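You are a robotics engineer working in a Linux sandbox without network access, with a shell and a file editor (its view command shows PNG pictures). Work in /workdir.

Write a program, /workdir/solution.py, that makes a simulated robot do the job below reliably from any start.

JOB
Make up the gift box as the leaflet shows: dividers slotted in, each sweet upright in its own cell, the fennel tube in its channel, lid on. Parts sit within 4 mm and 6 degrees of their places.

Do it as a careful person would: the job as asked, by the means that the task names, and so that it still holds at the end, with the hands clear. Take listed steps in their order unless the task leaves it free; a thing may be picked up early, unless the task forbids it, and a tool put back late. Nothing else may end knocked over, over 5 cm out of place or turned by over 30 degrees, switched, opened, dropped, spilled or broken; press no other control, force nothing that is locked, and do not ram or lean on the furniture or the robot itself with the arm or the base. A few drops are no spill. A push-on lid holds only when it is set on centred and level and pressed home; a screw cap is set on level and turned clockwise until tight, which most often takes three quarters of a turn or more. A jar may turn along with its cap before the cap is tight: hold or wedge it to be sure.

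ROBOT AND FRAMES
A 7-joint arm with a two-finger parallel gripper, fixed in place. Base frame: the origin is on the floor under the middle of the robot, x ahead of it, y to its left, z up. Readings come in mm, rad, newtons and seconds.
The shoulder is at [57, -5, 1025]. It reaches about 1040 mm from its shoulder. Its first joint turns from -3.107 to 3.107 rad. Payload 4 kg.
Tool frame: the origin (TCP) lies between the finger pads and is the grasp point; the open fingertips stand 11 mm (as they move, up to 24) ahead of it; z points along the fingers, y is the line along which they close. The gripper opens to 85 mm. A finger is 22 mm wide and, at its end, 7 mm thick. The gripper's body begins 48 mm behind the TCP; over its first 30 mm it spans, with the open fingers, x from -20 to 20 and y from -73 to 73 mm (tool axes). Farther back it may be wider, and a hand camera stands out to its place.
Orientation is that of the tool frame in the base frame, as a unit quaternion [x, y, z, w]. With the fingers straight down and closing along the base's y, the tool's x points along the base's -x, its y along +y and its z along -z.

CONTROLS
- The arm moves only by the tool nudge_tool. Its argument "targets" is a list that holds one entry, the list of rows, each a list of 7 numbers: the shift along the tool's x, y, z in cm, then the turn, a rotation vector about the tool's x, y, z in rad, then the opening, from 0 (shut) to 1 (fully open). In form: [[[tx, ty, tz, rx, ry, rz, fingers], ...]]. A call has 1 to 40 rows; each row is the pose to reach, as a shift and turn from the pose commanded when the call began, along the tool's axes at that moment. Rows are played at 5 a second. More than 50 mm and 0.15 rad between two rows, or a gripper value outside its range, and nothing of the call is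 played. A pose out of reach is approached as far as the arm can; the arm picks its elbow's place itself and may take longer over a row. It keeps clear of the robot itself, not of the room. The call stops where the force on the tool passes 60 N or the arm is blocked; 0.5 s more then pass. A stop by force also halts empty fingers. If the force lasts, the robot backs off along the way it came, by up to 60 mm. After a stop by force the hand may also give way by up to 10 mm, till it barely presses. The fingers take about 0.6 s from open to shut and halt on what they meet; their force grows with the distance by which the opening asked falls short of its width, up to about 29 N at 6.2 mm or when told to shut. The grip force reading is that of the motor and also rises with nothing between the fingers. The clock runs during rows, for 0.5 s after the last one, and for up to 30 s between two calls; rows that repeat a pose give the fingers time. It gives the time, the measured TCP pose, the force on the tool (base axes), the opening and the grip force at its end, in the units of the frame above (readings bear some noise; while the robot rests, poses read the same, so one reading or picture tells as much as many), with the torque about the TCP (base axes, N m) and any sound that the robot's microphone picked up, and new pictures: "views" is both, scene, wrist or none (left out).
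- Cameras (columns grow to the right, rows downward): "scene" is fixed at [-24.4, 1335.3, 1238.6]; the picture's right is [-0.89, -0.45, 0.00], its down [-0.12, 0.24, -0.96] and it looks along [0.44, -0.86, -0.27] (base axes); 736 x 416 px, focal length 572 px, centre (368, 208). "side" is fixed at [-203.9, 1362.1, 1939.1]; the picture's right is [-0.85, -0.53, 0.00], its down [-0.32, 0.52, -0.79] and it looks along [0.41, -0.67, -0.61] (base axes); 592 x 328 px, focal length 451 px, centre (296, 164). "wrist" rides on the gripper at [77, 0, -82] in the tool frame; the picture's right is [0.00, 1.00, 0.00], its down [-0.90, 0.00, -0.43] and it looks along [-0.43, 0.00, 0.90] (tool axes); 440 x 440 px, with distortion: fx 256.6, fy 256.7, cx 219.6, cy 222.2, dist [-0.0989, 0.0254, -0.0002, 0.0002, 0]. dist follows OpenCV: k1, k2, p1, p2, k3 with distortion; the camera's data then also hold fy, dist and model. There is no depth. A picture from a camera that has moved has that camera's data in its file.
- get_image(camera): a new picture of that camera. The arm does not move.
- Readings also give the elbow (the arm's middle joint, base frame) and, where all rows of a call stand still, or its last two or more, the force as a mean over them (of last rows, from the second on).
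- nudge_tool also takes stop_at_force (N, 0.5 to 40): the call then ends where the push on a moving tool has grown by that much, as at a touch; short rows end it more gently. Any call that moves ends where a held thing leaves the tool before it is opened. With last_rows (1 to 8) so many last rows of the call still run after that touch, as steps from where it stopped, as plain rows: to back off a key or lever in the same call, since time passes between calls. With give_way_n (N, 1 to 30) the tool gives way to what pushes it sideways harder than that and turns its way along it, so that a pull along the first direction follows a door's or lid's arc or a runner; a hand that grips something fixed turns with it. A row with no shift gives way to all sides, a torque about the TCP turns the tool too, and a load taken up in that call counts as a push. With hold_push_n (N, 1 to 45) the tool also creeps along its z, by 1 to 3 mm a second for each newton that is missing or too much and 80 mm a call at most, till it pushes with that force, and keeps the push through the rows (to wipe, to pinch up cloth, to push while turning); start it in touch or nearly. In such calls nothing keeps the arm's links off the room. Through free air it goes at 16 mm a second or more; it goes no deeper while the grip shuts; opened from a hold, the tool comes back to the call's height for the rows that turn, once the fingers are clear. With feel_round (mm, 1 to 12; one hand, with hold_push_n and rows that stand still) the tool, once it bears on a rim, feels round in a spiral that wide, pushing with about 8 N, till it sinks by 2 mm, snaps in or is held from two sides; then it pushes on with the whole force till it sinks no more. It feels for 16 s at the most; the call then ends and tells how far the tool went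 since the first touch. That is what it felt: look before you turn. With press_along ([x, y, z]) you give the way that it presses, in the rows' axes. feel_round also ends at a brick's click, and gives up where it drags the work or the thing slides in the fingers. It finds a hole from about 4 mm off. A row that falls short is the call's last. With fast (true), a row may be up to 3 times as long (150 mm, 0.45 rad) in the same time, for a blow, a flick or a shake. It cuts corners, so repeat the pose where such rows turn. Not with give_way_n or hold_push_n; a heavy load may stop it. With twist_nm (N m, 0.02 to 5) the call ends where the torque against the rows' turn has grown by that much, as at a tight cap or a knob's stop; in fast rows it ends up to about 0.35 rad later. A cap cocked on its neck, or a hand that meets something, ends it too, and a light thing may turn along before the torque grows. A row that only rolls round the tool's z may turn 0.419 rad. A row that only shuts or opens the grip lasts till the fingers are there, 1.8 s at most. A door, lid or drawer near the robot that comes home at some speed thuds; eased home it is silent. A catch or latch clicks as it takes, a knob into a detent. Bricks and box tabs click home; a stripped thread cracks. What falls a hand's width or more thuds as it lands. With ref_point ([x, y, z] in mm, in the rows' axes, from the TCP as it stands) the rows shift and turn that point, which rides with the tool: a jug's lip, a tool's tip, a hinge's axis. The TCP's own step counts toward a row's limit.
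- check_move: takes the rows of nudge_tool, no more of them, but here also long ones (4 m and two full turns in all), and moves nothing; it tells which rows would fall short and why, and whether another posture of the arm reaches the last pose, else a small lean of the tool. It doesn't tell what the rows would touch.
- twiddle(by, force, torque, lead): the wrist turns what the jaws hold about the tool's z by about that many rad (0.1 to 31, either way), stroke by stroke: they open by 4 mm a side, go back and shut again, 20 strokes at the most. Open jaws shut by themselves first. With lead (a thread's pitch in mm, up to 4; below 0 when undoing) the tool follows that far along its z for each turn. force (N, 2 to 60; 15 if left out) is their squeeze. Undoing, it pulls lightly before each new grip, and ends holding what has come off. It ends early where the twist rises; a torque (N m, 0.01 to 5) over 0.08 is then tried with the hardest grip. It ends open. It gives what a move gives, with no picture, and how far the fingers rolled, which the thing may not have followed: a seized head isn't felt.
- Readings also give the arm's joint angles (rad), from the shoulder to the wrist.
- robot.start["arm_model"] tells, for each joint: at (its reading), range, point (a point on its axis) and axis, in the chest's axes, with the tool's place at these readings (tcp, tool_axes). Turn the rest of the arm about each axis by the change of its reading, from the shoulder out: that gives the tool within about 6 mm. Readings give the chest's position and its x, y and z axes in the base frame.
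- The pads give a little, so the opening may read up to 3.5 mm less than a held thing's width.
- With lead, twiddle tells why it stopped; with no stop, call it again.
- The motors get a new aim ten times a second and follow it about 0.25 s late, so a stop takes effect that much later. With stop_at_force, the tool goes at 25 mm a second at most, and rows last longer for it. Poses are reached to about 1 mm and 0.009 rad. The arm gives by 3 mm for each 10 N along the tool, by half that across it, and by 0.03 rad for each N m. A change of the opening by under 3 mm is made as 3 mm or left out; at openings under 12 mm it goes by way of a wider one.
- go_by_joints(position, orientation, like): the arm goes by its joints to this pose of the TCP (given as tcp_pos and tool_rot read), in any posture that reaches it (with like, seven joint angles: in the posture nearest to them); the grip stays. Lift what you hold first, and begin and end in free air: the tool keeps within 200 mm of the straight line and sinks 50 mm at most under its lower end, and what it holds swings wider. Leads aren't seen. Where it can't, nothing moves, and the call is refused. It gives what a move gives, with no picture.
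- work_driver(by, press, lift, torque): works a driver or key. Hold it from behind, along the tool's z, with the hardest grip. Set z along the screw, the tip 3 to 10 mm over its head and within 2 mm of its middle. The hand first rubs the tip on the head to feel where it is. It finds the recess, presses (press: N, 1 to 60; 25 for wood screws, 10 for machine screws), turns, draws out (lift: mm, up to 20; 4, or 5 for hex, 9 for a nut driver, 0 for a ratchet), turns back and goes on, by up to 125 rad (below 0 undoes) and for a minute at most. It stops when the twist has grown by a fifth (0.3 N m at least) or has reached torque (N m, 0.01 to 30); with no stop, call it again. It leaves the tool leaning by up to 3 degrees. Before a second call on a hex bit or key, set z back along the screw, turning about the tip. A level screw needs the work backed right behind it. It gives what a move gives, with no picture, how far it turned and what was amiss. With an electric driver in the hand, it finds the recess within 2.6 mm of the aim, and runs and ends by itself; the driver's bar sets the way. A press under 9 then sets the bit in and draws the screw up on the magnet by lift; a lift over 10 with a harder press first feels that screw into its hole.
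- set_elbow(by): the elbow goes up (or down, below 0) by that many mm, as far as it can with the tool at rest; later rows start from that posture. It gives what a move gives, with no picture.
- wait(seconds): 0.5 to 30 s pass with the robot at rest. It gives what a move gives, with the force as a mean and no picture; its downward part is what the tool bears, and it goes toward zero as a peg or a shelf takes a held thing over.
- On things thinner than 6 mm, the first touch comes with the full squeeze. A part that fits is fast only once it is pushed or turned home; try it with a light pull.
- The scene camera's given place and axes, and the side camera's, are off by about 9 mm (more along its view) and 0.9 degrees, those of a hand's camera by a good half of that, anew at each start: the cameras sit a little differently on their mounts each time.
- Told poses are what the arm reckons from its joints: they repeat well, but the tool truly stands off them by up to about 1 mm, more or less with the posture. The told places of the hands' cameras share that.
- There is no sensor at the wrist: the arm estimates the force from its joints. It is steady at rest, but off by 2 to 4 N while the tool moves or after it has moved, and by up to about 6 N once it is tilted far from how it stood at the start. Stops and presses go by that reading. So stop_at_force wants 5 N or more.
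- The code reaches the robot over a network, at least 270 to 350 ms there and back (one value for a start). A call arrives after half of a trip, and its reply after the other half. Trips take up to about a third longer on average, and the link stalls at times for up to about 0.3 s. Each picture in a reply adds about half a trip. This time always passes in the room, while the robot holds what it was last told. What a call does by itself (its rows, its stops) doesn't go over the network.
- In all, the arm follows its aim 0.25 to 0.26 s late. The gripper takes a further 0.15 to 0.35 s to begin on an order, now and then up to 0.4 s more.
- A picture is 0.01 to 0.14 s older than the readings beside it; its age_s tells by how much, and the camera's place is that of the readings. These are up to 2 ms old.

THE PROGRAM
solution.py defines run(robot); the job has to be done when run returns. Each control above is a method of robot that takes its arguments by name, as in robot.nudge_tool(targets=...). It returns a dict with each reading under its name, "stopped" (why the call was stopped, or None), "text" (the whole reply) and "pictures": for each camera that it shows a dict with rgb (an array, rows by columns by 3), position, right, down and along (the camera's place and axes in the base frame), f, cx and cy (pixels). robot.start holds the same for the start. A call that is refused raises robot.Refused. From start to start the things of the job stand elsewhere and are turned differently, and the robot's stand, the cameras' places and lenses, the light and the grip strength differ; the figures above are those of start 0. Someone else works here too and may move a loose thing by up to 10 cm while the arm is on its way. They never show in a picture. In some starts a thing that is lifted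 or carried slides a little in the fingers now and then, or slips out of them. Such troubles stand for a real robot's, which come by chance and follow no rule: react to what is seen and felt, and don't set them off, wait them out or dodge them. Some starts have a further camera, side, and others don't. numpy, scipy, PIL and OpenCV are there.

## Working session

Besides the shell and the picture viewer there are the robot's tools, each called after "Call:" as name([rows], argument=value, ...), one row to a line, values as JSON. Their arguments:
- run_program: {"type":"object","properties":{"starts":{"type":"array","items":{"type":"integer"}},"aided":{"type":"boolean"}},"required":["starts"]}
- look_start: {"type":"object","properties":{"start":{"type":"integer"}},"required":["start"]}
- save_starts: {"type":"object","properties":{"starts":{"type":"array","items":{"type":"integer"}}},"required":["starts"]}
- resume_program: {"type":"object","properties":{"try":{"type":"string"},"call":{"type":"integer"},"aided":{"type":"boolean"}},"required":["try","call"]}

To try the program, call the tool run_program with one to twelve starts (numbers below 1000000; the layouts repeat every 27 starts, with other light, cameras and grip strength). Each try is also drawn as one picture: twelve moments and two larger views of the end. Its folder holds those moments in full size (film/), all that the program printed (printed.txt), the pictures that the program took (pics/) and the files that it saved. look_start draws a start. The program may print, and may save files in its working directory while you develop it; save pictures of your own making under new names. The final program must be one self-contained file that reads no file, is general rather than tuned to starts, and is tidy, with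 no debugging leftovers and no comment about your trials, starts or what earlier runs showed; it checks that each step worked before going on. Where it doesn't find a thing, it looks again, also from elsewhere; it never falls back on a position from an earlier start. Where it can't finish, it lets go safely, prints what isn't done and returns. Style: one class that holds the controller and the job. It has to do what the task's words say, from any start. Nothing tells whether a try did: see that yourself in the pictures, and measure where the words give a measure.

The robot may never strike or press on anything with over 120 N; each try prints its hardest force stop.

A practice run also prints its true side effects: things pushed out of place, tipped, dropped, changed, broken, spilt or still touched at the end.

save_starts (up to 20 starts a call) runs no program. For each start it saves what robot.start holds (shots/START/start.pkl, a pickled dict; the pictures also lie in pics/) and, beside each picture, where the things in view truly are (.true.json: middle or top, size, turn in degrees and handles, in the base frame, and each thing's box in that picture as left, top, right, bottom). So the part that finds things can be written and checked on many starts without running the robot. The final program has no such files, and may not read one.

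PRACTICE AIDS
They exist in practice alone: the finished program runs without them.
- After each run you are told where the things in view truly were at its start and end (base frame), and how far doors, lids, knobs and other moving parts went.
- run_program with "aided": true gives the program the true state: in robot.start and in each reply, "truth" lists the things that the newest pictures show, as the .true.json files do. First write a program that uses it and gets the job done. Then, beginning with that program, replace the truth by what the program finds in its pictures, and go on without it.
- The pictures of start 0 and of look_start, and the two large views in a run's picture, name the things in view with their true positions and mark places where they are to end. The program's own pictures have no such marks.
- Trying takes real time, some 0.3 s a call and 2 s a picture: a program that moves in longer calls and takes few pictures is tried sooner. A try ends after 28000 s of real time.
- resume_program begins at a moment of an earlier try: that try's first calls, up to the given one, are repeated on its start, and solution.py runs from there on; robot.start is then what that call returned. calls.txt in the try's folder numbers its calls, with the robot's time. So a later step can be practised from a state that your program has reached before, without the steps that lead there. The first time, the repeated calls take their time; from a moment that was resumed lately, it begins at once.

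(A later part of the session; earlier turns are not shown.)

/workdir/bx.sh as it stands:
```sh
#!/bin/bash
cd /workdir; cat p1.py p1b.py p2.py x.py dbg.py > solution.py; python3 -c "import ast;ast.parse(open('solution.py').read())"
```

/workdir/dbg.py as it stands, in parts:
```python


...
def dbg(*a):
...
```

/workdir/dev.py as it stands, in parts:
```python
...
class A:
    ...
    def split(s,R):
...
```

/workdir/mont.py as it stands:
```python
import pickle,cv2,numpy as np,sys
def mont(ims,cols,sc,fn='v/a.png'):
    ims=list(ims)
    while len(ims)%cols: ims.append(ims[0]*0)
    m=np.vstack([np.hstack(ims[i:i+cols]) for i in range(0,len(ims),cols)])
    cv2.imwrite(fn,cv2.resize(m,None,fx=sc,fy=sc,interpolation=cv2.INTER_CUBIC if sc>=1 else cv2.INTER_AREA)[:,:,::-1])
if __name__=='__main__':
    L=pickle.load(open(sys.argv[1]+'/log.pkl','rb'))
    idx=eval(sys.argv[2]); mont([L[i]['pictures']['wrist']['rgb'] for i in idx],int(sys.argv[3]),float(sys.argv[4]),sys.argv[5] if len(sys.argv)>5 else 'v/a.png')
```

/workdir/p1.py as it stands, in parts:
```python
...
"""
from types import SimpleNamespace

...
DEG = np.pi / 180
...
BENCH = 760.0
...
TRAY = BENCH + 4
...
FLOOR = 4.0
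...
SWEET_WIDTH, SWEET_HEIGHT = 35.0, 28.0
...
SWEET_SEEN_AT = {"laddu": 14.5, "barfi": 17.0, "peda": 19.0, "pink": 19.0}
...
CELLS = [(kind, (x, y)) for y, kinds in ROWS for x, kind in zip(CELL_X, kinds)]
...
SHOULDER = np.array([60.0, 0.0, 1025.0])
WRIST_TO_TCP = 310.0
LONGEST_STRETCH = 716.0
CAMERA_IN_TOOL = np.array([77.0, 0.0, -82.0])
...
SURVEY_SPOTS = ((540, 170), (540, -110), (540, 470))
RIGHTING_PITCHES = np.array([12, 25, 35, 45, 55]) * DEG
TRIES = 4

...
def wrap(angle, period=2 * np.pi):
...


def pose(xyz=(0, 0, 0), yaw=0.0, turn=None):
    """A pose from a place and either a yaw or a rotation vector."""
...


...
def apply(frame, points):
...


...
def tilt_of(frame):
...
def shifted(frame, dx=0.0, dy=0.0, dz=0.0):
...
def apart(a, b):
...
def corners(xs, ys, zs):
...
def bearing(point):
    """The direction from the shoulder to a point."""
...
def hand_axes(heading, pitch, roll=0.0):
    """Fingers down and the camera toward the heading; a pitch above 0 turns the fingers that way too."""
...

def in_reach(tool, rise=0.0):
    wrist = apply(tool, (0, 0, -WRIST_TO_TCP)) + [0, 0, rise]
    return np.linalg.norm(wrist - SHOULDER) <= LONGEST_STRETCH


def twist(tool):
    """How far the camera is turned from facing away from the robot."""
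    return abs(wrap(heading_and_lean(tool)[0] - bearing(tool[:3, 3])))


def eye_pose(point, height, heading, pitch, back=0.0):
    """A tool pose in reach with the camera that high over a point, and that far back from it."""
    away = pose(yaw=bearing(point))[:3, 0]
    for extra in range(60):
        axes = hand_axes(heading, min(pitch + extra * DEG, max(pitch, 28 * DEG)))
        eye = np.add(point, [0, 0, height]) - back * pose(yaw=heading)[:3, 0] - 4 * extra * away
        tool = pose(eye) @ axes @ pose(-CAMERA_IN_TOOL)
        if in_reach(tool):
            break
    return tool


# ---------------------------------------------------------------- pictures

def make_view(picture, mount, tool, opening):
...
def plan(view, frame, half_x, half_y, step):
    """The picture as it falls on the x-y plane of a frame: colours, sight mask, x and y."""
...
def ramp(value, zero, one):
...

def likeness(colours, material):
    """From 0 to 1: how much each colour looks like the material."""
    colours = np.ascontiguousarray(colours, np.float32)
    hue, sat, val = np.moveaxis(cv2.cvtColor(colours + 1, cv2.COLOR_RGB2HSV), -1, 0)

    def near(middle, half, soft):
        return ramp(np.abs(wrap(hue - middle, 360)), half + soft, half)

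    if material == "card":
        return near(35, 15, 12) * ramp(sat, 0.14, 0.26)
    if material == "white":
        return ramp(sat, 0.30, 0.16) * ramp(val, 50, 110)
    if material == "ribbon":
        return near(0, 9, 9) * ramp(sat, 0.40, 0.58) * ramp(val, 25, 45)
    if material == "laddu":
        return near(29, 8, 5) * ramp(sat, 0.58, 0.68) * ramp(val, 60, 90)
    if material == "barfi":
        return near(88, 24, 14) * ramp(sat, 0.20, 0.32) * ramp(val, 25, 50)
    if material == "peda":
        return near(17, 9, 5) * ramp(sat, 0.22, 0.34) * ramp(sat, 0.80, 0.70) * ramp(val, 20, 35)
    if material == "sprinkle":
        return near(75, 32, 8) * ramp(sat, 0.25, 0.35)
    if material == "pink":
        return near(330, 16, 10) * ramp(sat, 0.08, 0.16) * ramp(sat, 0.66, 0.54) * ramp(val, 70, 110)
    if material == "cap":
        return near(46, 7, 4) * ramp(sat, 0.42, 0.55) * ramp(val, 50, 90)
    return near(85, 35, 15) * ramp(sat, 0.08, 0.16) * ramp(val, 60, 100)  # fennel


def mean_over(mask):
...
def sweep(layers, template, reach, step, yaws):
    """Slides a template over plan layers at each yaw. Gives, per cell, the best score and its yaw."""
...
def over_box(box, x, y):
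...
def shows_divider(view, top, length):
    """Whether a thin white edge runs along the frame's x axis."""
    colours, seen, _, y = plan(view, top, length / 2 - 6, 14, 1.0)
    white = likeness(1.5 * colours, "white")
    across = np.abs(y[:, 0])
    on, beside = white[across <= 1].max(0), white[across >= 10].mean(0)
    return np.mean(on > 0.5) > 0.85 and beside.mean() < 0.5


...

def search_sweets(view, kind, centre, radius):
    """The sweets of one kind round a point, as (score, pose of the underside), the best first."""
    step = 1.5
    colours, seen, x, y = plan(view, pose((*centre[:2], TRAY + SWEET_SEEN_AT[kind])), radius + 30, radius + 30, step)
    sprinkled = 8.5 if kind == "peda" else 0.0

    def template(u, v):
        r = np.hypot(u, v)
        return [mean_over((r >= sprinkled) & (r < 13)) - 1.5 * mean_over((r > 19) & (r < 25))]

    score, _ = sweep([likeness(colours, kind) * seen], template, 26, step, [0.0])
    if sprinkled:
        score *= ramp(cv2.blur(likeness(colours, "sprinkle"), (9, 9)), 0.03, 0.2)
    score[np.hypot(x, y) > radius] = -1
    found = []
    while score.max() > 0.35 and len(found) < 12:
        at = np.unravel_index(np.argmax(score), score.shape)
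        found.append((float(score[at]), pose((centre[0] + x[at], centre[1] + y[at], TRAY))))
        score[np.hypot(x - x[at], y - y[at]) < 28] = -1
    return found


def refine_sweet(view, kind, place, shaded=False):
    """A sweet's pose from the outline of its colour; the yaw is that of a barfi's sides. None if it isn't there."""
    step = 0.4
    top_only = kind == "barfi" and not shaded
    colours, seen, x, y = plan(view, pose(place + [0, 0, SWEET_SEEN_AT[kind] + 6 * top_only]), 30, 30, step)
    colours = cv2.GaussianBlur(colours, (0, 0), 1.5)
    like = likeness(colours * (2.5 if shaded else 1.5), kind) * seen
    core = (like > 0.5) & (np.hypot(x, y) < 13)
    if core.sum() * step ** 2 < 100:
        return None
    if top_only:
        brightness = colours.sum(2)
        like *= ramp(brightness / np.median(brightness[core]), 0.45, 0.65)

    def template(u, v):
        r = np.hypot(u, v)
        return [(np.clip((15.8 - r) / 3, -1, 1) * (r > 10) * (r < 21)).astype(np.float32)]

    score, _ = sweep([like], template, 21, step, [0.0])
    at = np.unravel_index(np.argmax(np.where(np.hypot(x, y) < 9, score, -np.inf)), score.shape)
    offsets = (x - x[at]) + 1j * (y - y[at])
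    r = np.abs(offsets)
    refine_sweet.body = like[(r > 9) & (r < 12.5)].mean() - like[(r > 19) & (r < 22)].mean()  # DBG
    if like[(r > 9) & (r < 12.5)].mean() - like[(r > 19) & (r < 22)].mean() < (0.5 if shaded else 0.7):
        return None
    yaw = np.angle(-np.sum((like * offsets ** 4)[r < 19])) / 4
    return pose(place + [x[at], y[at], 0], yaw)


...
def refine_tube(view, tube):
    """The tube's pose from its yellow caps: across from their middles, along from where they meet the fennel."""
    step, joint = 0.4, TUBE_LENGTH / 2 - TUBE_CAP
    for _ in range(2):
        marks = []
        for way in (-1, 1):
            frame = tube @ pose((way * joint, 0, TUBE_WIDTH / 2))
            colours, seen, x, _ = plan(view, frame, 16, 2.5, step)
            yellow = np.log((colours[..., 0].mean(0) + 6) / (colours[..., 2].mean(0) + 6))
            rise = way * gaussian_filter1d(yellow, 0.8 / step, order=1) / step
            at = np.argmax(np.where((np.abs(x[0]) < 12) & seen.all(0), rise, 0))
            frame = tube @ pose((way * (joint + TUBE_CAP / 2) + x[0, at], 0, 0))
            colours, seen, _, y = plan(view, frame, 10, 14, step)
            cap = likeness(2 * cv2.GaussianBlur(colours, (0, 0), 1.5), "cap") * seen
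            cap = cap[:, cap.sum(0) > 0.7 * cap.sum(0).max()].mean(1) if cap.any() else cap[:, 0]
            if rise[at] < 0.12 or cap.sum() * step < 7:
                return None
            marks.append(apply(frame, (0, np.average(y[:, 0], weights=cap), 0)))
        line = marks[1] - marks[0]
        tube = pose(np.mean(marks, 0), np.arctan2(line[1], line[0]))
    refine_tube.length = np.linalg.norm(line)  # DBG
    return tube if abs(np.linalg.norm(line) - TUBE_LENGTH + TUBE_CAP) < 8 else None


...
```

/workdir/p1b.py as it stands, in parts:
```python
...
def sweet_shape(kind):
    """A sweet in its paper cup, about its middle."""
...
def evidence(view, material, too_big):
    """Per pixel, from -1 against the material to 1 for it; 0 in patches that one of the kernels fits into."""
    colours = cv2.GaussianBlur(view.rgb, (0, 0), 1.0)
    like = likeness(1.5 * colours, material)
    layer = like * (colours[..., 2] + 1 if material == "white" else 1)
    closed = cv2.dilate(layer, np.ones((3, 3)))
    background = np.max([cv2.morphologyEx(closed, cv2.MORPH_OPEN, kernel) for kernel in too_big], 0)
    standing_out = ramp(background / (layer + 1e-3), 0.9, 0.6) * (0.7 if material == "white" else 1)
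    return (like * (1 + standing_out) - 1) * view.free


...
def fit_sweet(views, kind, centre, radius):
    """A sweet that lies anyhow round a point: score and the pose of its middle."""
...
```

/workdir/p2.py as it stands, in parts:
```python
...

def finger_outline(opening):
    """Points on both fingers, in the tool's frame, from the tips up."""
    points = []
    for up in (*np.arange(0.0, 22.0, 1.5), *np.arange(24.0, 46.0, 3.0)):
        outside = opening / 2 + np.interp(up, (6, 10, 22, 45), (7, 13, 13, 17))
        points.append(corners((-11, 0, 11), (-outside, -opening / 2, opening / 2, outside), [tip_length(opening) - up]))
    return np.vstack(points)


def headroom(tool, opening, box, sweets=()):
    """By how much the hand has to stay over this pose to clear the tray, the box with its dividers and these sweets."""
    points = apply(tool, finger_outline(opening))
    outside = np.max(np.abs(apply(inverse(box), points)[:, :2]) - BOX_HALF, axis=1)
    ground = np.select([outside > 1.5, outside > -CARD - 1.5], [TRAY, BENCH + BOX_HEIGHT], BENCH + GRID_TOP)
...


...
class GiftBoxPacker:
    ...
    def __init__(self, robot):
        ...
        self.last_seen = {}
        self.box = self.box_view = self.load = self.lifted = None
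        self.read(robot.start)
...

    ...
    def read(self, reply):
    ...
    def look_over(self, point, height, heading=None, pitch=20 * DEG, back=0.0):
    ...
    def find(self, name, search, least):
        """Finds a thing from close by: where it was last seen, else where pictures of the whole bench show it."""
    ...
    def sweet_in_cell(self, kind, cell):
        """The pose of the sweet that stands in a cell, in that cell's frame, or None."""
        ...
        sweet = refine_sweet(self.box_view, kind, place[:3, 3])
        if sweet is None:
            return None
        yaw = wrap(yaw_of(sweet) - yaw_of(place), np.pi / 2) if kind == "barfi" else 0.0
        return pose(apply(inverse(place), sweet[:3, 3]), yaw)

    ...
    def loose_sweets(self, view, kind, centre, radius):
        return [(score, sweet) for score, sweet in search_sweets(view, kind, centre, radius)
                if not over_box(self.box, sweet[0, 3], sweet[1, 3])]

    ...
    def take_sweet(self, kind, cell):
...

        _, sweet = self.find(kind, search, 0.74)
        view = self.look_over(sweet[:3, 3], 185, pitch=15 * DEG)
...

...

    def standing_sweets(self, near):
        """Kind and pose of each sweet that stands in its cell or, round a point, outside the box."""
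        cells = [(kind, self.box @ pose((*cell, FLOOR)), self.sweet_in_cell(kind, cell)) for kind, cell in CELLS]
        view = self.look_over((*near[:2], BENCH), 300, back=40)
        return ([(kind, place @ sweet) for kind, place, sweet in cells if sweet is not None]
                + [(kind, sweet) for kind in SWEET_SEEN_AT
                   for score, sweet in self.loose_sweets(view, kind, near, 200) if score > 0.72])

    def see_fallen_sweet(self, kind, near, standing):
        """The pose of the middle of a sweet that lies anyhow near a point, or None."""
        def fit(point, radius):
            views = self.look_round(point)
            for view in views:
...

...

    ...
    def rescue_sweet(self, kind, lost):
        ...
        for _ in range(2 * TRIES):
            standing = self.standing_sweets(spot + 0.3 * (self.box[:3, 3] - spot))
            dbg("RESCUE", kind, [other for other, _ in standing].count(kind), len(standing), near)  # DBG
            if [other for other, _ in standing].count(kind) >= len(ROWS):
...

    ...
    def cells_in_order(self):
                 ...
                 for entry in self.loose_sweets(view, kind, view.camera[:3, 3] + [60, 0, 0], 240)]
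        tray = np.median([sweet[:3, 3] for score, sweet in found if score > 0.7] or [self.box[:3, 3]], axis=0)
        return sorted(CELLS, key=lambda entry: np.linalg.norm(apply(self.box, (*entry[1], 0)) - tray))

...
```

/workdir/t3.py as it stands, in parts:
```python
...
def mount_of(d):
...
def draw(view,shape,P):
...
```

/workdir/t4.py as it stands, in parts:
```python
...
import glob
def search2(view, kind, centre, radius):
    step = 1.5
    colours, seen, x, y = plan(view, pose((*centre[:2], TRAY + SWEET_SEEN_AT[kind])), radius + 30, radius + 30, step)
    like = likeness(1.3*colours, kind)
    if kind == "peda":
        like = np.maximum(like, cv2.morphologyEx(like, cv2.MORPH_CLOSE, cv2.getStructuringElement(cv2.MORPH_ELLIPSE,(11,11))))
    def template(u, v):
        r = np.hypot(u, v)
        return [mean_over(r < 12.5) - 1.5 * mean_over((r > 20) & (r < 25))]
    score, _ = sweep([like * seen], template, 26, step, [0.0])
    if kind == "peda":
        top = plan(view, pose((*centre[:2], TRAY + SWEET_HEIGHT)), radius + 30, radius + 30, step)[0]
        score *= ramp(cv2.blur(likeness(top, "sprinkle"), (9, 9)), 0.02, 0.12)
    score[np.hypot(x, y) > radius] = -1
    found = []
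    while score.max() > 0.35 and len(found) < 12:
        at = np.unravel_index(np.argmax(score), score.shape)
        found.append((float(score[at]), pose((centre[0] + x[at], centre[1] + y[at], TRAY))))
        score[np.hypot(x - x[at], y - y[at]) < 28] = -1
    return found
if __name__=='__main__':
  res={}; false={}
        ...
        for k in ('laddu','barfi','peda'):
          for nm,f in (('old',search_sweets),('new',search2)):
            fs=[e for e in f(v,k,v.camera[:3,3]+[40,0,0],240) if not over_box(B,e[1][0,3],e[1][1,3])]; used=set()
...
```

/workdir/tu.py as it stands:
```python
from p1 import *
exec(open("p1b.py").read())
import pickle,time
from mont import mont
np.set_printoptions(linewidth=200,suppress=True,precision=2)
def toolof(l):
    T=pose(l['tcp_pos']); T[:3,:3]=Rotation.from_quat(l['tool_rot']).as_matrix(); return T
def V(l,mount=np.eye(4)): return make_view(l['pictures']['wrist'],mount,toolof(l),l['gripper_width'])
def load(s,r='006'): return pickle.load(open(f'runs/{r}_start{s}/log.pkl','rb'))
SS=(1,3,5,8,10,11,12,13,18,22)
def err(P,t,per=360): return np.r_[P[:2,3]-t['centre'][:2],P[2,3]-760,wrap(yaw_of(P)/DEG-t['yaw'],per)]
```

View /workdir/v/a.png

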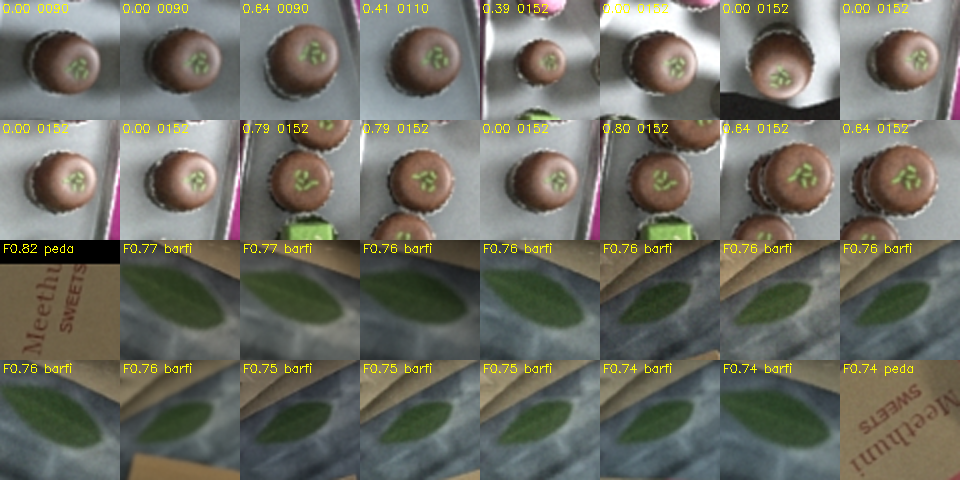

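```bash
cd /workdir && python3 - <<'EOF'
import re
s=open('t4.py').read()
a=s.index('def search2'); b=s.index("if __name__")
new='''def search2(view, kind, centre, radius):
    step = 1.5
    colours, seen, x, y = plan(view, pose((*centre[:2], TRAY + SWEET_SEEN_AT[kind])), radius + 30, radius + 30, step)
    like = likeness(colours, kind)
    if kind == "peda":
        like = cv2.morphologyEx(like, cv2.MORPH_CLOSE, cv2.getStructuringElement(cv2.MORPH_ELLIPSE,(13,13)))
    def template(u, v):
        r = np.hypot(u, v)
        return [mean_over(r < 12.5) - 1.5 * mean_over((r > 19) & (r < 25))]
    score, _ = sweep([like * seen], template, 26, step, [0.0])
    if kind == "peda":
        top = plan(view, pose((*centre[:2], TRAY + SWEET_HEIGHT)), radius + 30, radius + 30, step)[0] + 5
        score *= ramp(cv2.blur(ramp(top[..., 1] / top[..., 0], 0.92, 1.0)*ramp(top[..., 2] / top[..., 1], 0.95, 0.85), (9, 9)), 0.02, 0.12)
    score[np.hypot(x, y) > radius] = -1
    found = []
    while score.max() > 0.35 and len(found) < 12:
        at = np.unravel_index(np.argmax(score), score.shape)
        found.append((float(score[at]), pose((centre[0] + x[at], centre[1] + y[at], TRAY))))
        score[np.hypot(x - x[at], y - y[at]) < 28] = -1
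    return found
'''
open('t4.py','w').write(s[:a]+new+s[b:])
s=open('p1.py').read()
s=s.replace('return near(17, 9, 5) * ramp(sat, 0.22, 0.34) * ramp(sat, 0.80, 0.70) * ramp(val, 20, 35)','return near(16, 10, 5) * ramp(sat, 0.13, 0.23) * ramp(sat, 0.80, 0.70) * ramp(val, 20, 35)')
open('p1.py','w').write(s)
EOF
python3 t4.py | grep -v "'old'" | grep -E "peda|new'\)"; python3 t5.py
```

```text
('peda', 'new', 0, np.False_) 15 [0.99 0.99 1.  ]
('peda', 'new', 0, np.True_) 3 [1. 1. 1.]
('peda', 'new', 1, np.False_) 49 [0.74 0.8  1.  ]
('peda', 'new', 1, np.True_) 5 [0.38 0.44 0.85]
('peda', 'new', 2, np.False_) 8 [0.54 0.59 0.91]
('barfi', 'new') 54 [0.75, 0.75, 0.75, 0.74, 0.74, 0.74, 0.74, 0.74, 0.73, 0.73, 0.73, 0.73]
('peda', 'new') 34 [0.65, 0.58, 0.55, 0.51, 0.5, 0.46, 0.45, 0.45, 0.45, 0.45, 0.43, 0.42]
26 17
```

View /workdir/v/a.png

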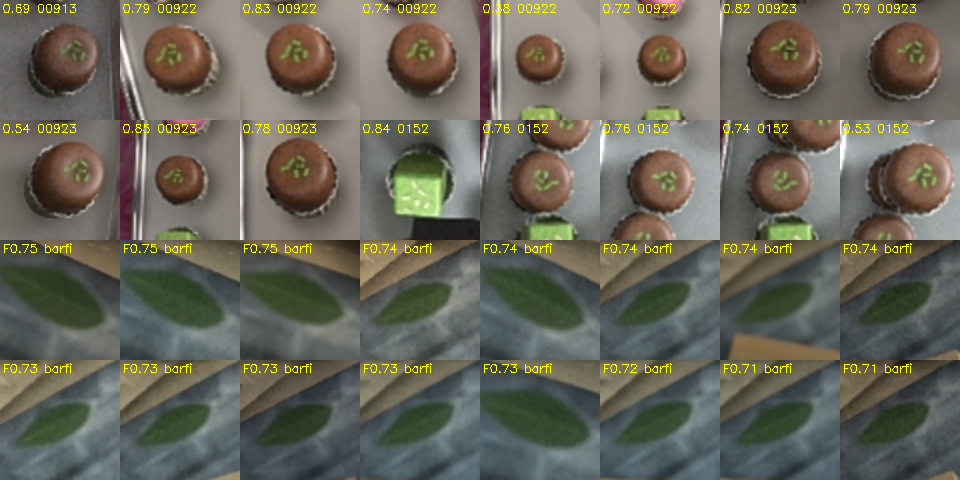

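```bash
cd /workdir && python3 - <<'EOF'
s=open('p1.py').read()
s=s.replace('return near(16, 10, 5) * ramp(sat, 0.13, 0.23)','return near(17, 9, 5) * ramp(sat, 0.20, 0.31)')
s=s.replace('''    if material == "sprinkle":
        return near(75, 32, 8) * ramp(sat, 0.25, 0.35)
''','''    if material == "sprinkle":
        return near(75, 35, 10) * ramp(sat, 0.10, 0.20)
''')
a=s.index('def search_sweets'); b=s.index('    score[np.hypot(x, y) > radius] = -1\n    found = []')
s=s[:a]+'''def search_sweets(view, kind, centre, radius):
    """The upright sweets of one kind round a point, as (score, pose of the underside), the best first."""
    step, half = 1.5, radius + 30
    colours, seen, x, y = plan(view, pose((*centre[:2], TRAY + SWEET_SEEN_AT[kind])), half, half, step)
    like, sprinkled = likeness(colours, kind), 1.0
    if kind == "peda":
        like = cv2.morphologyEx(like, cv2.MORPH_CLOSE, cv2.getStructuringElement(cv2.MORPH_ELLIPSE, (13, 13)))
        top = plan(view, pose((*centre[:2], TRAY + SWEET_HEIGHT)), half, half, step)[0]
        sprinkled = ramp(cv2.blur(likeness(top, "sprinkle"), (9, 9)), 0.03, 0.15)

    def template(u, v):
        r = np.hypot(u, v)
        return [mean_over(r < 13) - (0.7 if kind == "peda" else 1.8) * mean_over((r > 19) & (r < 25))]

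    score = sweep([like * seen], template, 26, step, [0.0])[0] * sprinkled
'''+s[b:]
open('p1.py','w').write(s)
s=open('t4.py').read()
a=s.index('def search2'); b=s.index("if __name__")
open('t4.py','w').write(s[:a]+'search2=search_sweets\n'+s[b:].replace("('old',search_sweets),","").replace("search2))","search2),)"))
EOF
python3 t4.py | grep -E "peda|new'\)"; python3 t5.py
```

```text
('peda', 'new', 0, np.False_) 15 [1. 1. 1.]
('peda', 'new', 0, np.True_) 3 [1. 1. 1.]
('peda', 'new', 1, np.False_) 49 [0.76 0.95 1.  ]
('peda', 'new', 1, np.True_) 5 [0.96 0.97 1.  ]
('peda', 'new', 2, np.False_) 8 [0.64 0.68 0.94]
('barfi', 'new') 46 [0.68, 0.68, 0.68, 0.68, 0.68, 0.67, 0.67, 0.67, 0.67, 0.67, 0.67, 0.67]
('peda', 'new') 644 [0.87, 0.85, 0.83, 0.82, 0.81, 0.81, 0.79, 0.79, 0.79, 0.79, 0.79, 0.79]
13 204
```

View /workdir/v/a.png

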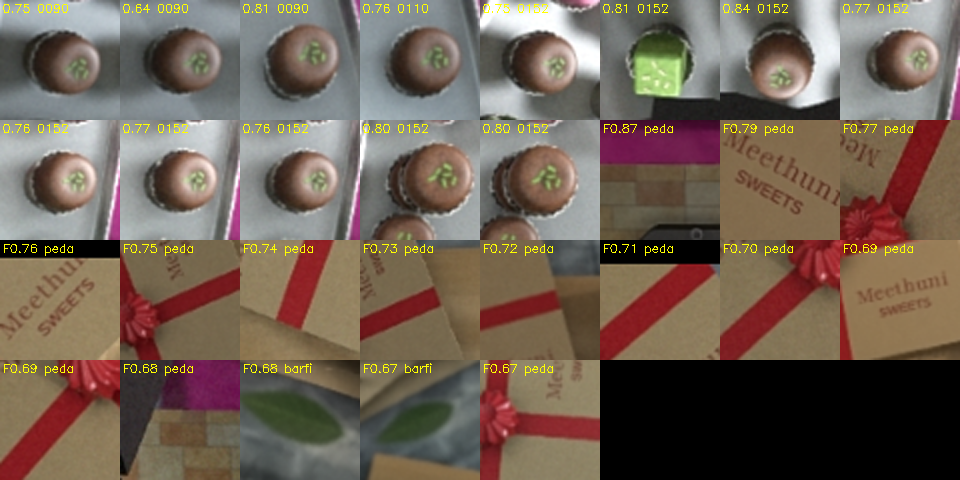

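```bash
cd /workdir && python3 - <<'EOF'
s=open('p1.py').read()
s=s.replace('return near(75, 35, 10) * ramp(sat, 0.10, 0.20)','return near(78, 30, 8) * ramp(sat, 0.10, 0.20)')
s=s.replace('''        like = cv2.morphologyEx(like, cv2.MORPH_CLOSE, cv2.getStructuringElement(cv2.MORPH_ELLIPSE, (13, 13)))
        top = plan(view, pose((*centre[:2], TRAY + SWEET_HEIGHT)), half, half, step)[0]
        sprinkled = ramp(cv2.blur(likeness(top, "sprinkle"), (9, 9)), 0.03, 0.15)
''','''        top = plan(view, pose((*centre[:2], TRAY + SWEET_HEIGHT)), half, half, step)[0]
        sprinkled = ramp(cv2.blur(likeness(top, "sprinkle"), (9, 9)), 0.02, 0.1)
        like = np.maximum(like, cv2.dilate(likeness(colours, "sprinkle"), np.ones((3, 3))) * (cv2.blur(like, (17, 17)) > 0.3))
''')
s=s.replace('(0.7 if kind == "peda" else 1.8)','(1.0 if kind == "peda" else 1.8)')
open('p1.py','w').write(s)
EOF
python3 t4.py | grep -E "peda|new'\)"; python3 t5.py
```

```text
('peda', 'new', 0, np.False_) 15 [0.93 0.97 1.  ]
('peda', 'new', 0, np.True_) 3 [0.98 0.98 0.99]
('peda', 'new', 1, np.False_) 49 [0.78 0.97 0.99]
('peda', 'new', 1, np.True_) 5 [0.95 0.96 0.97]
('peda', 'new', 2, np.False_) 8 [0.7  0.73 0.94]
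('barfi', 'new') 46 [0.68, 0.68, 0.68, 0.68, 0.68, 0.67, 0.67, 0.67, 0.67, 0.67, 0.67, 0.67]
('peda', 'new') 13 [0.47, 0.46, 0.44, 0.44, 0.42, 0.41, 0.4, 0.39, 0.39, 0.37, 0.36, 0.36]
11 14
```

```bash
cd /workdir && python3 - <<'EOF'
s=open('p1.py').read()
s=s.replace('''        like = np.maximum(like, cv2.dilate(likeness(colours, "sprinkle"), np.ones((3, 3))) * (cv2.blur(like, (17, 17)) > 0.3))
''','''        sprinkles = cv2.dilate(likeness(colours, "sprinkle"), np.ones((3, 3)))
        like = np.maximum(like, sprinkles * (cv2.blur(like, (17, 17)) > 0.3))
''')
s=s.replace('(1.0 if kind == "peda" else 1.8)','(2.2 if kind == "barfi" else 1.2)')
s=s.replace('np.array([12, 25, 35, 45, 55]) * DEG','np.array([12, 25, 35, 45, 55, 63]) * DEG')
s=s.replace('LONGEST_STRETCH = 716.0','STRETCH = (300.0, 716.0)')
s=s.replace('return np.linalg.norm(wrist - SHOULDER) <= LONGEST_STRETCH','return STRETCH[0] <= np.linalg.norm(wrist - SHOULDER) <= STRETCH[1]')
s=s.replace('TRIES = 4','SWEET_SCORE = 0.68\nTRIES = 4')
open('p1.py','w').write(s)

s=open('p2.py').read()
s=s.replace('''def headroom(tool, opening, box, sweets=()):''','''def hand_outline(opening):
    """Points on the fingers, on the gripper's body and on the wrist behind it."""
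    body = corners((-20, 20), np.linspace(-73, 73, 9), (-48, -63, -78))
    ring = np.array([(np.cos(angle), np.sin(angle), 0) for angle in np.arange(0, 360, 20) * DEG])
    wrist = [radius * ring + [0, 0, z] for radius, z in ((42, -92), (42, -110), (42, -130), (50, -150), (50, -170))]
    return np.vstack([finger_outline(opening), body, *wrist])


def headroom(tool, opening, box, sweets=()):''')
s=s.replace('''    points = apply(tool, finger_outline(opening))
    outside = np.max''','''    points = apply(tool, hand_outline(opening))
    outside = np.max''')
s=s.replace('def finger_outline(opening):','@lru_cache\ndef finger_outline(opening):').replace('def hand_outline(opening):','@lru_cache\ndef hand_outline(opening):')
s=s.replace('self.box = self.box_view = self.load = self.lifted = None','self.box = self.box_view = self.tray = self.load = self.lifted = None')
s=s.replace('''        return [(score, sweet) for score, sweet in search_sweets(view, kind, centre, radius)
                if not over_box(self.box, sweet[0, 3], sweet[1, 3])]''','''        return [(score, sweet) for score, sweet in search_sweets(view, kind, centre, radius)
                if score > SWEET_SCORE and not over_box(self.box, sweet[0, 3], sweet[1, 3])]''')
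s=s.replace('self.find(kind, search, 0.74)','self.find(kind, search, SWEET_SCORE)')
a=s.index('    def standing_sweets'); b=s.index('    def see_fallen_sweet')
s=s[:a]+'''    def standing_sweets(self, near):
        """Kind and pose of each sweet that stands in its cell, on the tray or round a point."""
        cells = [(kind, self.box @ pose((*cell, FLOOR)), self.sweet_in_cell(kind, cell)) for kind, cell in CELLS]
        standing = [(kind, place @ sweet) for kind, place, sweet in cells if sweet is not None]
        for point in (self.tray, near):
            view = self.look_over((*point[:2], BENCH), 300, back=60)
            for kind in SWEET_SEEN_AT:
                standing += [(kind, sweet) for _, sweet in self.loose_sweets(view, kind, point, 200)
                             if all(apart(sweet, other) > 20 for _, other in standing)]
        return standing

'''+s[b:]
s=s.replace('''            standing = self.standing_sweets(spot + 0.3 * (self.box[:3, 3] - spot))
''','''            standing = self.standing_sweets(near)
''')
s=s.replace('''            if sweet is None:
                return
            near, others = sweet''','''            if sweet is None or (tilt_of(sweet) == 0 and sweet[2, 3] < TRAY + 22 and not over_box(self.box, *sweet[:2, 3])):
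                return
            near, others = sweet''')
s=s.replace('''        tray = np.median([sweet[:3, 3] for score, sweet in found if score > 0.7] or [self.box[:3, 3]], axis=0)
        return sorted(CELLS, key=lambda entry: np.linalg.norm(apply(self.box, (*entry[1], 0)) - tray))''','''        self.tray = np.median([sweet[:3, 3] for _, sweet in found] or [self.box[:3, 3]], axis=0)
        return sorted(CELLS, key=lambda entry: np.linalg.norm(apply(self.box, (*entry[1], 0)) - self.tray))''')
open('p2.py','w').write(s)
s=open('p1.py').read()
s=s.replace('from types import SimpleNamespace','from functools import lru_cache\nfrom types import SimpleNamespace')
open('p1.py','w').write(s)
EOF
./bx.sh; cat > sm.sh <<'EOF'
#!/bin/bash
# brief of a run's log: sm.sh DIR [pattern]
grep -E "${2:-CELL|DROP|LOST|RESCUE|fallen|plan|righting|slide|GONE|!!|Error|File|box \[}" runs/$1/dbg.txt | cut -c1-170
EOF
chmod +x sm.sh
```

```text
(no output)
```

Call:
resume_program(try="runs/011_start2", call=83, aided=true)

```text
start 2: the program ran to its end; ended at 715 s after 163 calls; force stops 0; side effects: none; picture: runs/016_start2/film.png
truly, at the start (base frame, mm): open gift box middle [560.0, 182.0, 777.0], turned 56.0 degrees; long divider middle [520.0, 470.0, 778.0], turned 0.0 degrees; long divider middle [520.0, 445.0, 778.0], turned 0.0 degrees; short divider middle [520.0, 420.0, 778.0], turned 0.0 degrees; short divider middle [520.0, 395.0, 778.0], turned 0.0 degrees; short divider middle [520.0, 370.0, 778.0], turned 0.0 degrees; gift box lid middle [543.0, 603.0, 786.0], turned 175.0 degrees; orange laddu middle [460.0, -16.0, 778.0], turned -93.0 degrees; orange laddu middle [456.0, -80.0, 778.0], turned -93.0 degrees; orange laddu middle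 [441.0, -157.0, 778.0], turned 80.0 degrees; pistachio barfi middle [512.0, -19.0, 778.0], turned -93.0 degrees; pistachio barfi middle [508.0, -83.0, 778.0], turned -93.0 degrees; pistachio barfi middle [505.0, -147.0, 778.0], turned -93.0 degrees; brown peda middle [564.0, -22.0, 778.0], turned -93.0 degrees; brown peda middle [560.0, -86.0, 778.0], turned -93.0 degrees; brown peda middle [556.0, -149.0, 778.0], turned -93.0 degrees
truly, at the end (base frame, mm): open gift box middle [560.0, 182.0, 777.0], turned 55.0 degrees; long divider middle [550.0, 189.0, 774.0], turned 55.0 degrees; long divider middle [588.0, 163.0, 774.0], turned 55.0 degrees; short divider middle [568.0, 176.0, 774.0], turned -35.0 degrees; short divider middle [542.0, 138.0, 774.0], turned -35.0 degrees; short divider middle [595.0, 214.0, 774.0], turned -35.0 degrees; gift box lid middle [543.0, 603.0, 786.0], turned 175.0 degrees; orange laddu middle [460.0, -16.0, 778.0], turned -93.0 degrees; orange laddu middle [456.0, -80.0, 778.0], turned -93.0 degrees; orange laddu middle [441.0, -157.0, 778.0], turned 80.0 degrees; pistachio barfi middle [512.0, -19.0, 778.0], turned -93.0 degrees; pistachio barfi middle [507.0, -83.0, 778.0], turned -93.0 degrees; pistachio barfi middle [505.0, -147.0, 778.0], turned -93.0 degrees; brown peda middle [568.0, 93.0, 778.0], turned -126.0 degrees; brown peda middle [559.0, -80.0, 781.0], turned 39.0 degrees; brown peda middle [556.0, -149.0, 778.0], turned -93.0 degrees
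EXC
```

```bash
cd /workdir && cut -c1-150 runs/016_start2/dbg.txt | tail -n +9 | grep -v "sweet?" | head -120
```

```text
#12 sweet peda [560.44 -84.78 764.  ] 6 -15.43 12.00 1.00 1.00
#13   there ([-0.66 -0.6 ] 0.91)
#14   lower -1.03 (0.50 1.10 -0.80) 
#15   grip 33.20 35.30 5.10
#18 DROP [564.01  78.17 838.87] [564.6 103.5 838.9] 
#20   box ([559.71 183.28 760.27] 55.26 113)
#22 RESCUE peda 2 11 [567.33 107.42 803.67]
#25   fallen? 0.20 [539.    37.33 773.37] 171.18
#28   fallen? 0.56 [538.71  36.74 776.84] 156.89
#31   fallen 0.39 [538.84  36.25 775.69] 153.36
#31   plan (40.60 0.00 8.02 0.00 91.50)
#33   lower -0.47 (0.00 -0.70 -0.40) 
#34   grip 34.60 34.60 0.10
#36   grip 33.51 34.60 5.20
#37   righting (0.00 63.00 91.16)
#39   lower 1.22 (-0.10 0.80 4.60) 
#42   box ([559.74 183.25 760.07] 55.24 109)
#44 RESCUE peda 3 12 [560.08 -84.6  782.53]
#45 find peda 1.00 [563.44 -19.38] 0.00
#46 sweet peda [563.44 -20.58 764.  ] 3 -2.19 12.00 1.00 1.00
#47   there ([ 0.03 -0.8 ] 0.90)
#48   lower -0.33 (0.20 -0.20 0.40) 
#49   grip 33.28 35.60 7.00
#51   grip 33.72 35.60 4.50
#53   box None
#54   box ([559.65 183.08 759.96] 55.22 94)
#55   held ([0. 0.] 0.88) 35.60 4.50
#56   lower -0.29 (0.20 -0.40 -0.30) 
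#59   box ([559.67 183.05 760.13] 55.22 111)
#59 CELL pink (-69 -11)
#60 find pink 0.00 [612.75 -20.56] 0.00
#64 find pink 0.00 [596.36 172.5 ] 0.00
#68 find pink 0.70 [ 606.04 -146.5 ] 0.00
#69   GONE
#70   box ([559.85 183.13 760.02] 55.24 114)
#71 find pink 0.82 [613.54 -25.  ] 0.00
#72 sweet pink [615.54 -24.6  764.  ] 1 0.02 12.00 0.80 0.98
#73   there ([ 0.8 -0.4] 0.87)
#74   lower 0.37 (0.10 0.60 0.50) 
#75   grip 33.20 35.60 5.90
#78 DROP [547.55  81.47 838.04] [534.6 103.2 838.2] 
#80   box ([559.58 183.36 760.04] 55.24 115)
#82 RESCUE pink 2 10 [537.43 107.09 802.97]
#85   fallen? 0.21 [548.89  52.37 780.47] 72.02
#88   fallen? 0.20 [550.5   54.83 775.73] 86.39
#91   fallen? 0.20 [450.5  286.97 754.47] 25.15
#92 !! None (out of reach, approached as far as the arm can: row 4 (row 4: joint 4 at its end (1 is at the shoulder); short by 11.0 mm and 0.0 rad))
#94 !! None (out of reach, approached as far as the arm can: row 3 (row 3: joint 4 at its end (1 is at the shoulder); short by 8.0 mm and 0.0 rad))
#94   fallen? 0.28 [474.58  18.93 776.62] 144.65
#95 !! None (out of reach, approached as far as the arm can: row 1 (row 1: joint 4 at its end (1 is at the shoulder); short by 40.0 mm and 0.052 rad))
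#97 !! None (out of reach, approached as far as the arm can: row 4 (row 4: joint 4 at its end (1 is at the shoulder); short by 33.0 mm and 0.017 rad))
#97   fallen 0.12 [482.05   8.02 764.29] 164.87
#100   fallen? 0.02 [596.64  39.73 748.13] 15.43
#101 find pink 0.89 [610.54 -85.  ] 0.00
#102   GONE
#103   box ([559.52 183.29 760.13] 55.27 109)
#104 find pink 0.89 [610.54 -85.  ] 0.00
#105 sweet pink [612.14 -88.6  764.  ] 3 -14.47 12.00 0.73 0.94
#106   there ([ 0.2  -0.77] 0.84)
#107   lower -0.53 (0.70 -0.20 -0.50) 
#108   grip 33.34 35.30 6.40
#110   box None
#111   box ([559.39 183.27 760.1 ] 55.28 99)
#112   held ([1.87 0.81] 0.67) 35.30 6.60
#113   lower 0.16 (0.10 -0.50 -1.10) 
#116   box ([559.45 183.32 760.01] 55.31 117)
#128   slide -1.90 (-0.20 -0.30 -0.30 -0.20 -0.60 -0.70 -0.80 -0.80 -0.70 1.60)
#130   box ([559.35 183.29 760.12] 55.25 115)
#130 CELL pink (-23 -57)
#131 find pink 0.00 [610.54 -85.  ] 0.00
#135 find pink 0.79 [ 607.84 -149.  ] 0.00
#136   GONE
#137   box ([559.48 183.31 759.93] 55.26 108)
#138 find pink 0.00 [ 607.84 -149.  ] 0.00
#142 find pink 0.00 [595.93 173.4 ] 0.00
#146 find pink 0.82 [ 606.93 -149.38] 0.00
#147   GONE
#148   box ([559.38 183.27 760.09] 55.28 116)
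#149 find pink 0.00 [ 606.93 -149.38] 0.00
#153 find pink 0.00 [595.96 173.03] 0.00
#157 find pink 0.95 [ 608.35 -149.  ] 0.00
#158   GONE
#159   box ([559.38 183.53 760.02] 55.27 112)
#160 find pink 0.75 [ 606.85 -149.  ] 0.00
#161   GONE
#162   box ([559.3  183.42 760.13] 55.28 114)
Traceback (most recent call last):
  File "solution.py", line 1551, in run
    try: _run(_Spy(robot))
         ~~~~^^^^^^^^^^^^^
  File "solution.py", line 1525, in run
    p.achieve(p.sweet_is_in, p.place_sweet, kind, cell)
    ~~~~~~~~~^^^^^^^^^^^^^^^^^^^^^^^^^^^^^^^^^^^^^^^^^^
  File "solution.py", line 1456, in achieve
    raise RuntimeError("several tries failed")
RuntimeError: several tries failed
```

```bash
cd /workdir && python3 mont.py runs/016_start2 "[60,69,84,136,44,158]" 3 0.8
```

```text
(no output)
```

View /workdir/v/a.png

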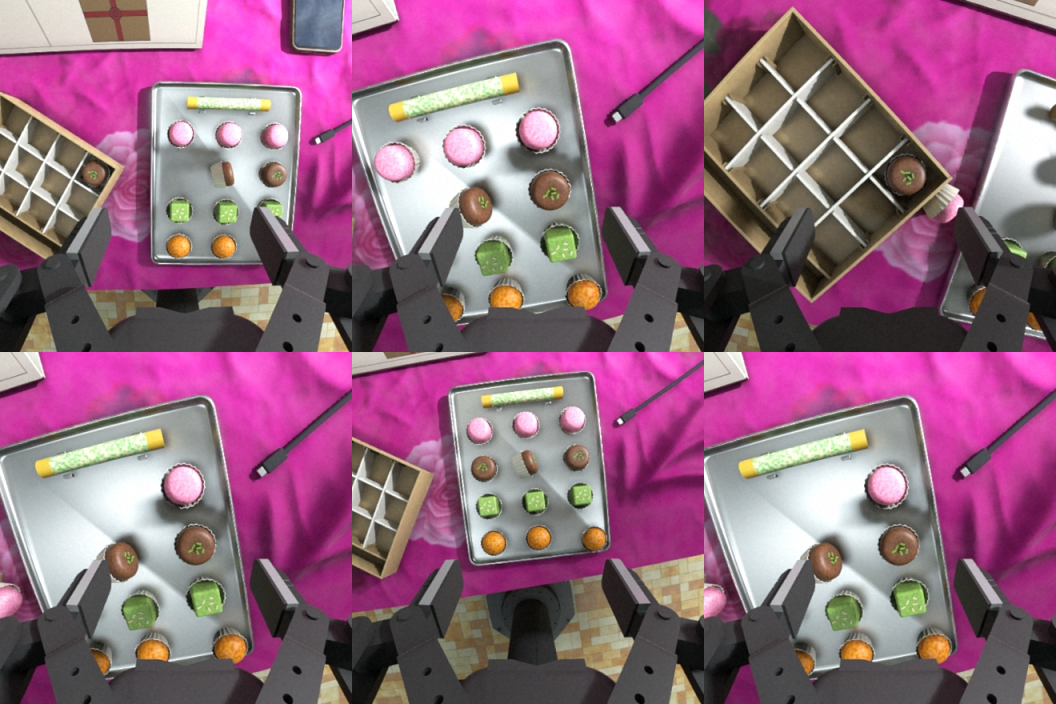

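```bash
cd /workdir && cat > t6.py <<'EOF'
from t3 import *
import glob
def cases(kind):
  for d in sorted(glob.glob('runs/0[01]*')):
    try: M=mount_of(d); txt=open(d+'/dbg.txt').read()
    except Exception: continue
    ms=re.findall(r'#(\d+) sweet %s \[(.*?)\]'%kind,txt)
    if not ms: continue
    L=pickle.load(open(d+'/log.pkl','rb'))
    yield d,[(V(L[int(i)],M),V(L[int(i)-1],M) if 'wrist' in (L[int(i)-1].get('pictures') or {}) else None,np.array(p.split(),float)) for i,p in ms if 'wrist' in (L[int(i)].get('pictures') or {})]
if __name__=='__main__':
  k=sys.argv[1]
  for d,cs in cases(k):
    H=[];sc=[];bd=[]
    for v,v0,p in cs:
        for w in (v,v0):
            if w is None: continue
            c,seen,x,y=plan(w,pose((*p[:2],TRAY+SWEET_SEEN_AT[k])),12,12,1.0)
            H.append(cv2.cvtColor(c+1,cv2.COLOR_RGB2HSV)[np.hypot(x,y)<12])
        refine_sweet.body=0; refine_sweet(v,k,np.r_[p[:2],TRAY]); bd.append(refine_sweet.body)
        if v0: sc.append(max([s for s,_ in search_sweets(v0,k,p,10)]+[0]))
    H=np.vstack(H); H[:,0]=wrap(H[:,0]-300,360)+300 if k=='pink' else wrap(H[:,0],360)
    print(d[5:],'h',np.percentile(H[:,0],[5,50,95]).round(),'s',np.percentile(H[:,1],[5,50,95]).round(2),'v',np.percentile(H[:,2],[5,50,95]).round(),'score %.2f body %.2f'%(min(sc+[9]),min(bd)))
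EOF
python3 t6.py pink
```

```text
008_start6 h [337. 340. 343.] s [0.32 0.41 0.46] v [182. 224. 255.] score 1.00 body 1.00
009_start0 h [316. 324. 329.] s [0.16 0.28 0.37] v [193. 227. 254.] score 0.99 body 0.83
009_start10 h [328. 330. 333.] s [0.34 0.39 0.44] v [170. 209. 238.] score 1.00 body 1.00
009_start13 h [333. 336. 339.] s [0.3  0.38 0.44] v [175. 220. 245.] score 1.00 body 1.00
009_start22 h [330. 340. 343.] s [0.14 0.31 0.42] v [228. 254. 256.] score 0.96 body 0.78
009_start23 h [339. 340. 342.] s [0.25 0.36 0.45] v [187. 224. 252.] score 1.00 body 1.00
009_start8 h [326. 330. 334.] s [0.22 0.34 0.41] v [185. 215. 233.] score 1.00 body 0.99
011_start0 h [315. 324. 329.] s [0.14 0.27 0.37] v [188. 227. 255.] score 0.98 body 0.79
011_start2 h [305. 331. 336.] s [0.13 0.32 0.41] v [218. 253. 257.] score 0.93 body 0.70
011_start3 h [332. 335. 338.] s [0.25 0.35 0.42] v [184. 208. 224.] score 1.00 body 1.00
011_start4 h [327. 330. 335.] s [0.22 0.31 0.39] v [197. 230. 249.] score 1.00 body 0.99
013_start2 h [299. 319. 333.] s [0.04 0.21 0.36] v [247. 255. 257.] score 0.80 body 0.58
014_start4 h [324. 330. 335.] s [0.2  0.31 0.39] v [197. 227. 255.] score 1.00 body 0.99
016_start2 h [300. 324. 333.] s [0.06 0.22 0.35] v [245. 255. 257.] score 0.82 body 0.73
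```

```bash
cd /workdir && python3 - <<'EOF'
s=open('p1.py').read()
s=s.replace('STRETCH = (300.0, 716.0)','STRETCH = (250.0, 716.0)')
a=s.index('def in_reach'); b=s.index('def twist')
s=s[:a]+'''def stretch(tool):
    return np.linalg.norm(apply(tool, (0, 0, -WRIST_TO_TCP)) - SHOULDER)


def in_reach(tool, rise=0.0):
    return STRETCH[0] <= stretch(tool) and stretch(shifted(tool, dz=rise)) <= STRETCH[1]


'''+s[b:]
a=s.index('def eye_pose'); b=s.index('# ---------------------------------------------------------------- pictures')
s=s[:a]+'''def eye_pose(point, height, heading, pitch, back=0.0):
    """A tool pose in reach with the camera that high over a point, and that far back from it."""
    eye = np.add(point, [0, 0, height]) - back * pose(yaw=heading)[:3, 0]
    for _ in range(60):
        tool = pose(eye) @ hand_axes(heading, pitch) @ pose(-CAMERA_IN_TOOL)
        if in_reach(tool):
            break
        way = np.sign(stretch(tool) - STRETCH[0])
        pitch = np.clip(pitch + way * DEG, 10 * DEG, 28 * DEG)
        eye = eye - 4 * way * pose(yaw=bearing(point))[:3, 0]
    return tool


'''+s[b:]
s=s.replace('''def likeness(colours, material):
    """From 0 to 1: how much each colour looks like the material."""
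    colours = np.ascontiguousarray(colours, np.float32)
    hue, sat, val = np.moveaxis(cv2.cvtColor(colours + 1, cv2.COLOR_RGB2HSV), -1, 0)
''','''def likeness(colours, material, gain=1.0):
    """From 0 to 1: how much each colour looks like the material. A gain above 1 allows for shade."""
    colours = np.ascontiguousarray(colours, np.float32)
    hue, sat, val = np.moveaxis(cv2.cvtColor(colours + 1, cv2.COLOR_RGB2HSV), -1, 0)
    glare, val = ramp(val, 235, 250), gain * val
''')
s=s.replace('''        return near(330, 16, 10) * ramp(sat, 0.08, 0.16) * ramp(sat, 0.66, 0.54) * ramp(val, 70, 110)''',
'''        tinted = ramp(sat, 0.08 - 0.06 * glare, 0.16 - 0.1 * glare) * ramp(sat, 0.66, 0.54)
        return near(332 - 10 * glare, 16 + 10 * glare, 10) * tinted * ramp(val, 70, 110)''')
s=s.replace('likeness(1.5 * colours, "white")','likeness(colours, "white", 1.5)')
s=s.replace('likeness(colours * (2.5 if shaded else 1.5), kind)','likeness(colours, kind, 2.5 if shaded else 1.5)')
s=s.replace('likeness(2 * cv2.GaussianBlur(colours, (0, 0), 1.5), "cap")','likeness(cv2.GaussianBlur(colours, (0, 0), 1.5), "cap", 2.0)')
open('p1.py','w').write(s)
s=open('p1b.py').read()
s=s.replace('likeness(1.5 * colours, material)','likeness(colours, material, 1.5)')
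open('p1b.py','w').write(s)
EOF
python3 t6.py pink | cut -c1-12,70-; python3 t6.py peda;  cat > t7.py <<'EOF'
from t3 import *
d='runs/016_start2'; L=load(2,'016'); M=mount_of(d); ims=[]
for i,k,c in ((85,'pink',(537,107)),(88,'pink',(537,-3)),(25,'peda',(567,107)),(31,'peda',(538,36))):
    vs=[V(L[j],M) for j in (i-2,i-1,i)]
    sc,P=fit_sweet(vs,k,np.array([*c,0.]),75); print(sc,P[:3,3],tilt_of(P)/DEG)
    ims+=[draw(v,sweet_shape(k),P) for v in vs]
mont(ims,6,1.0)
EOF
python3 t7.py
```

```text
008_start6 hcore 1.00 body 1.00
009_start0 hcore 0.99 body 0.81
009_start10 score 1.00 body 1.00
009_start13 score 1.00 body 1.00
009_start22 score 1.00 body 0.96
009_start23 score 1.00 body 1.00
009_start8 hcore 1.00 body 0.99
011_start0 hcore 0.99 body 0.96
011_start2 hcore 1.00 body 0.96
011_start3 hcore 1.00 body 1.00
011_start4 hcore 1.00 body 1.00
013_start2 hcore 0.97 body 0.88
014_start4 hcore 1.00 body 1.00
016_start2 hcore 0.96 body 0.94
008_start6 h [16. 20. 67.] s [0.39 0.47 0.53] v [ 80. 105. 123.] score 1.00 body 1.00
009_start0 h [19. 22. 82.] s [0.3  0.37 0.43] v [ 88. 112. 139.] score 0.99 body 0.96
009_start10 h [14. 18. 73.] s [0.32 0.39 0.45] v [ 69.  90. 109.] score 1.00 body 1.00
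009_start13 h [16. 21. 70.] s [0.36 0.44 0.51] v [ 73.  93. 112.] score 1.00 body 1.00
009_start22 h [20. 21. 66.] s [0.41 0.5  0.54] v [ 90. 121. 143.] score 1.00 body 1.00
009_start23 h [19. 21. 68.] s [0.41 0.48 0.53] v [ 75. 103. 126.] score 1.00 body 1.00
009_start8 h [18. 21. 75.] s [0.34 0.41 0.46] v [ 75.  98. 118.] score 1.00 body 1.00
011_start0 h [19. 22. 84.] s [0.3  0.37 0.42] v [ 84. 110. 138.] score 0.99 body 0.97
011_start2 h [18. 22. 75.] s [0.34 0.42 0.46] v [ 88. 116. 138.] score 1.00 body 1.00
011_start3 h [18. 21. 71.] s [0.34 0.45 0.49] v [ 75.  96. 114.] score 1.00 body 1.00
011_start4 h [19. 22. 76.] s [0.33 0.39 0.44] v [ 91. 114. 142.] score 1.00 body 0.99
013_start2 h [19. 22. 77.] s [0.35 0.41 0.46] v [110. 141. 170.] score 1.00 body 1.00
014_start4 h [19. 23. 77.] s [0.34 0.39 0.44] v [ 90. 113. 134.] score 1.00 body 0.99
015_start2 h [20. 23. 79.] s [0.36 0.41 0.45] v [119. 145. 174.] score 0.99 body 1.00
016_start2 h [19. 22. 77.] s [0.34 0.41 0.45] v [110. 142. 171.] score 1.00 body 1.00
0.20426417761186452 [549.34  51.01 777.57] 71.668427865125
0.2289714470297158 [550.28  54.85 775.88] 85.66087714435315
0.1971077781935662 [539.26  37.17 773.91] 167.8894640797426
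0.5115397588535383 [565.72 -19.09 776.04] 19.999367964695203
```

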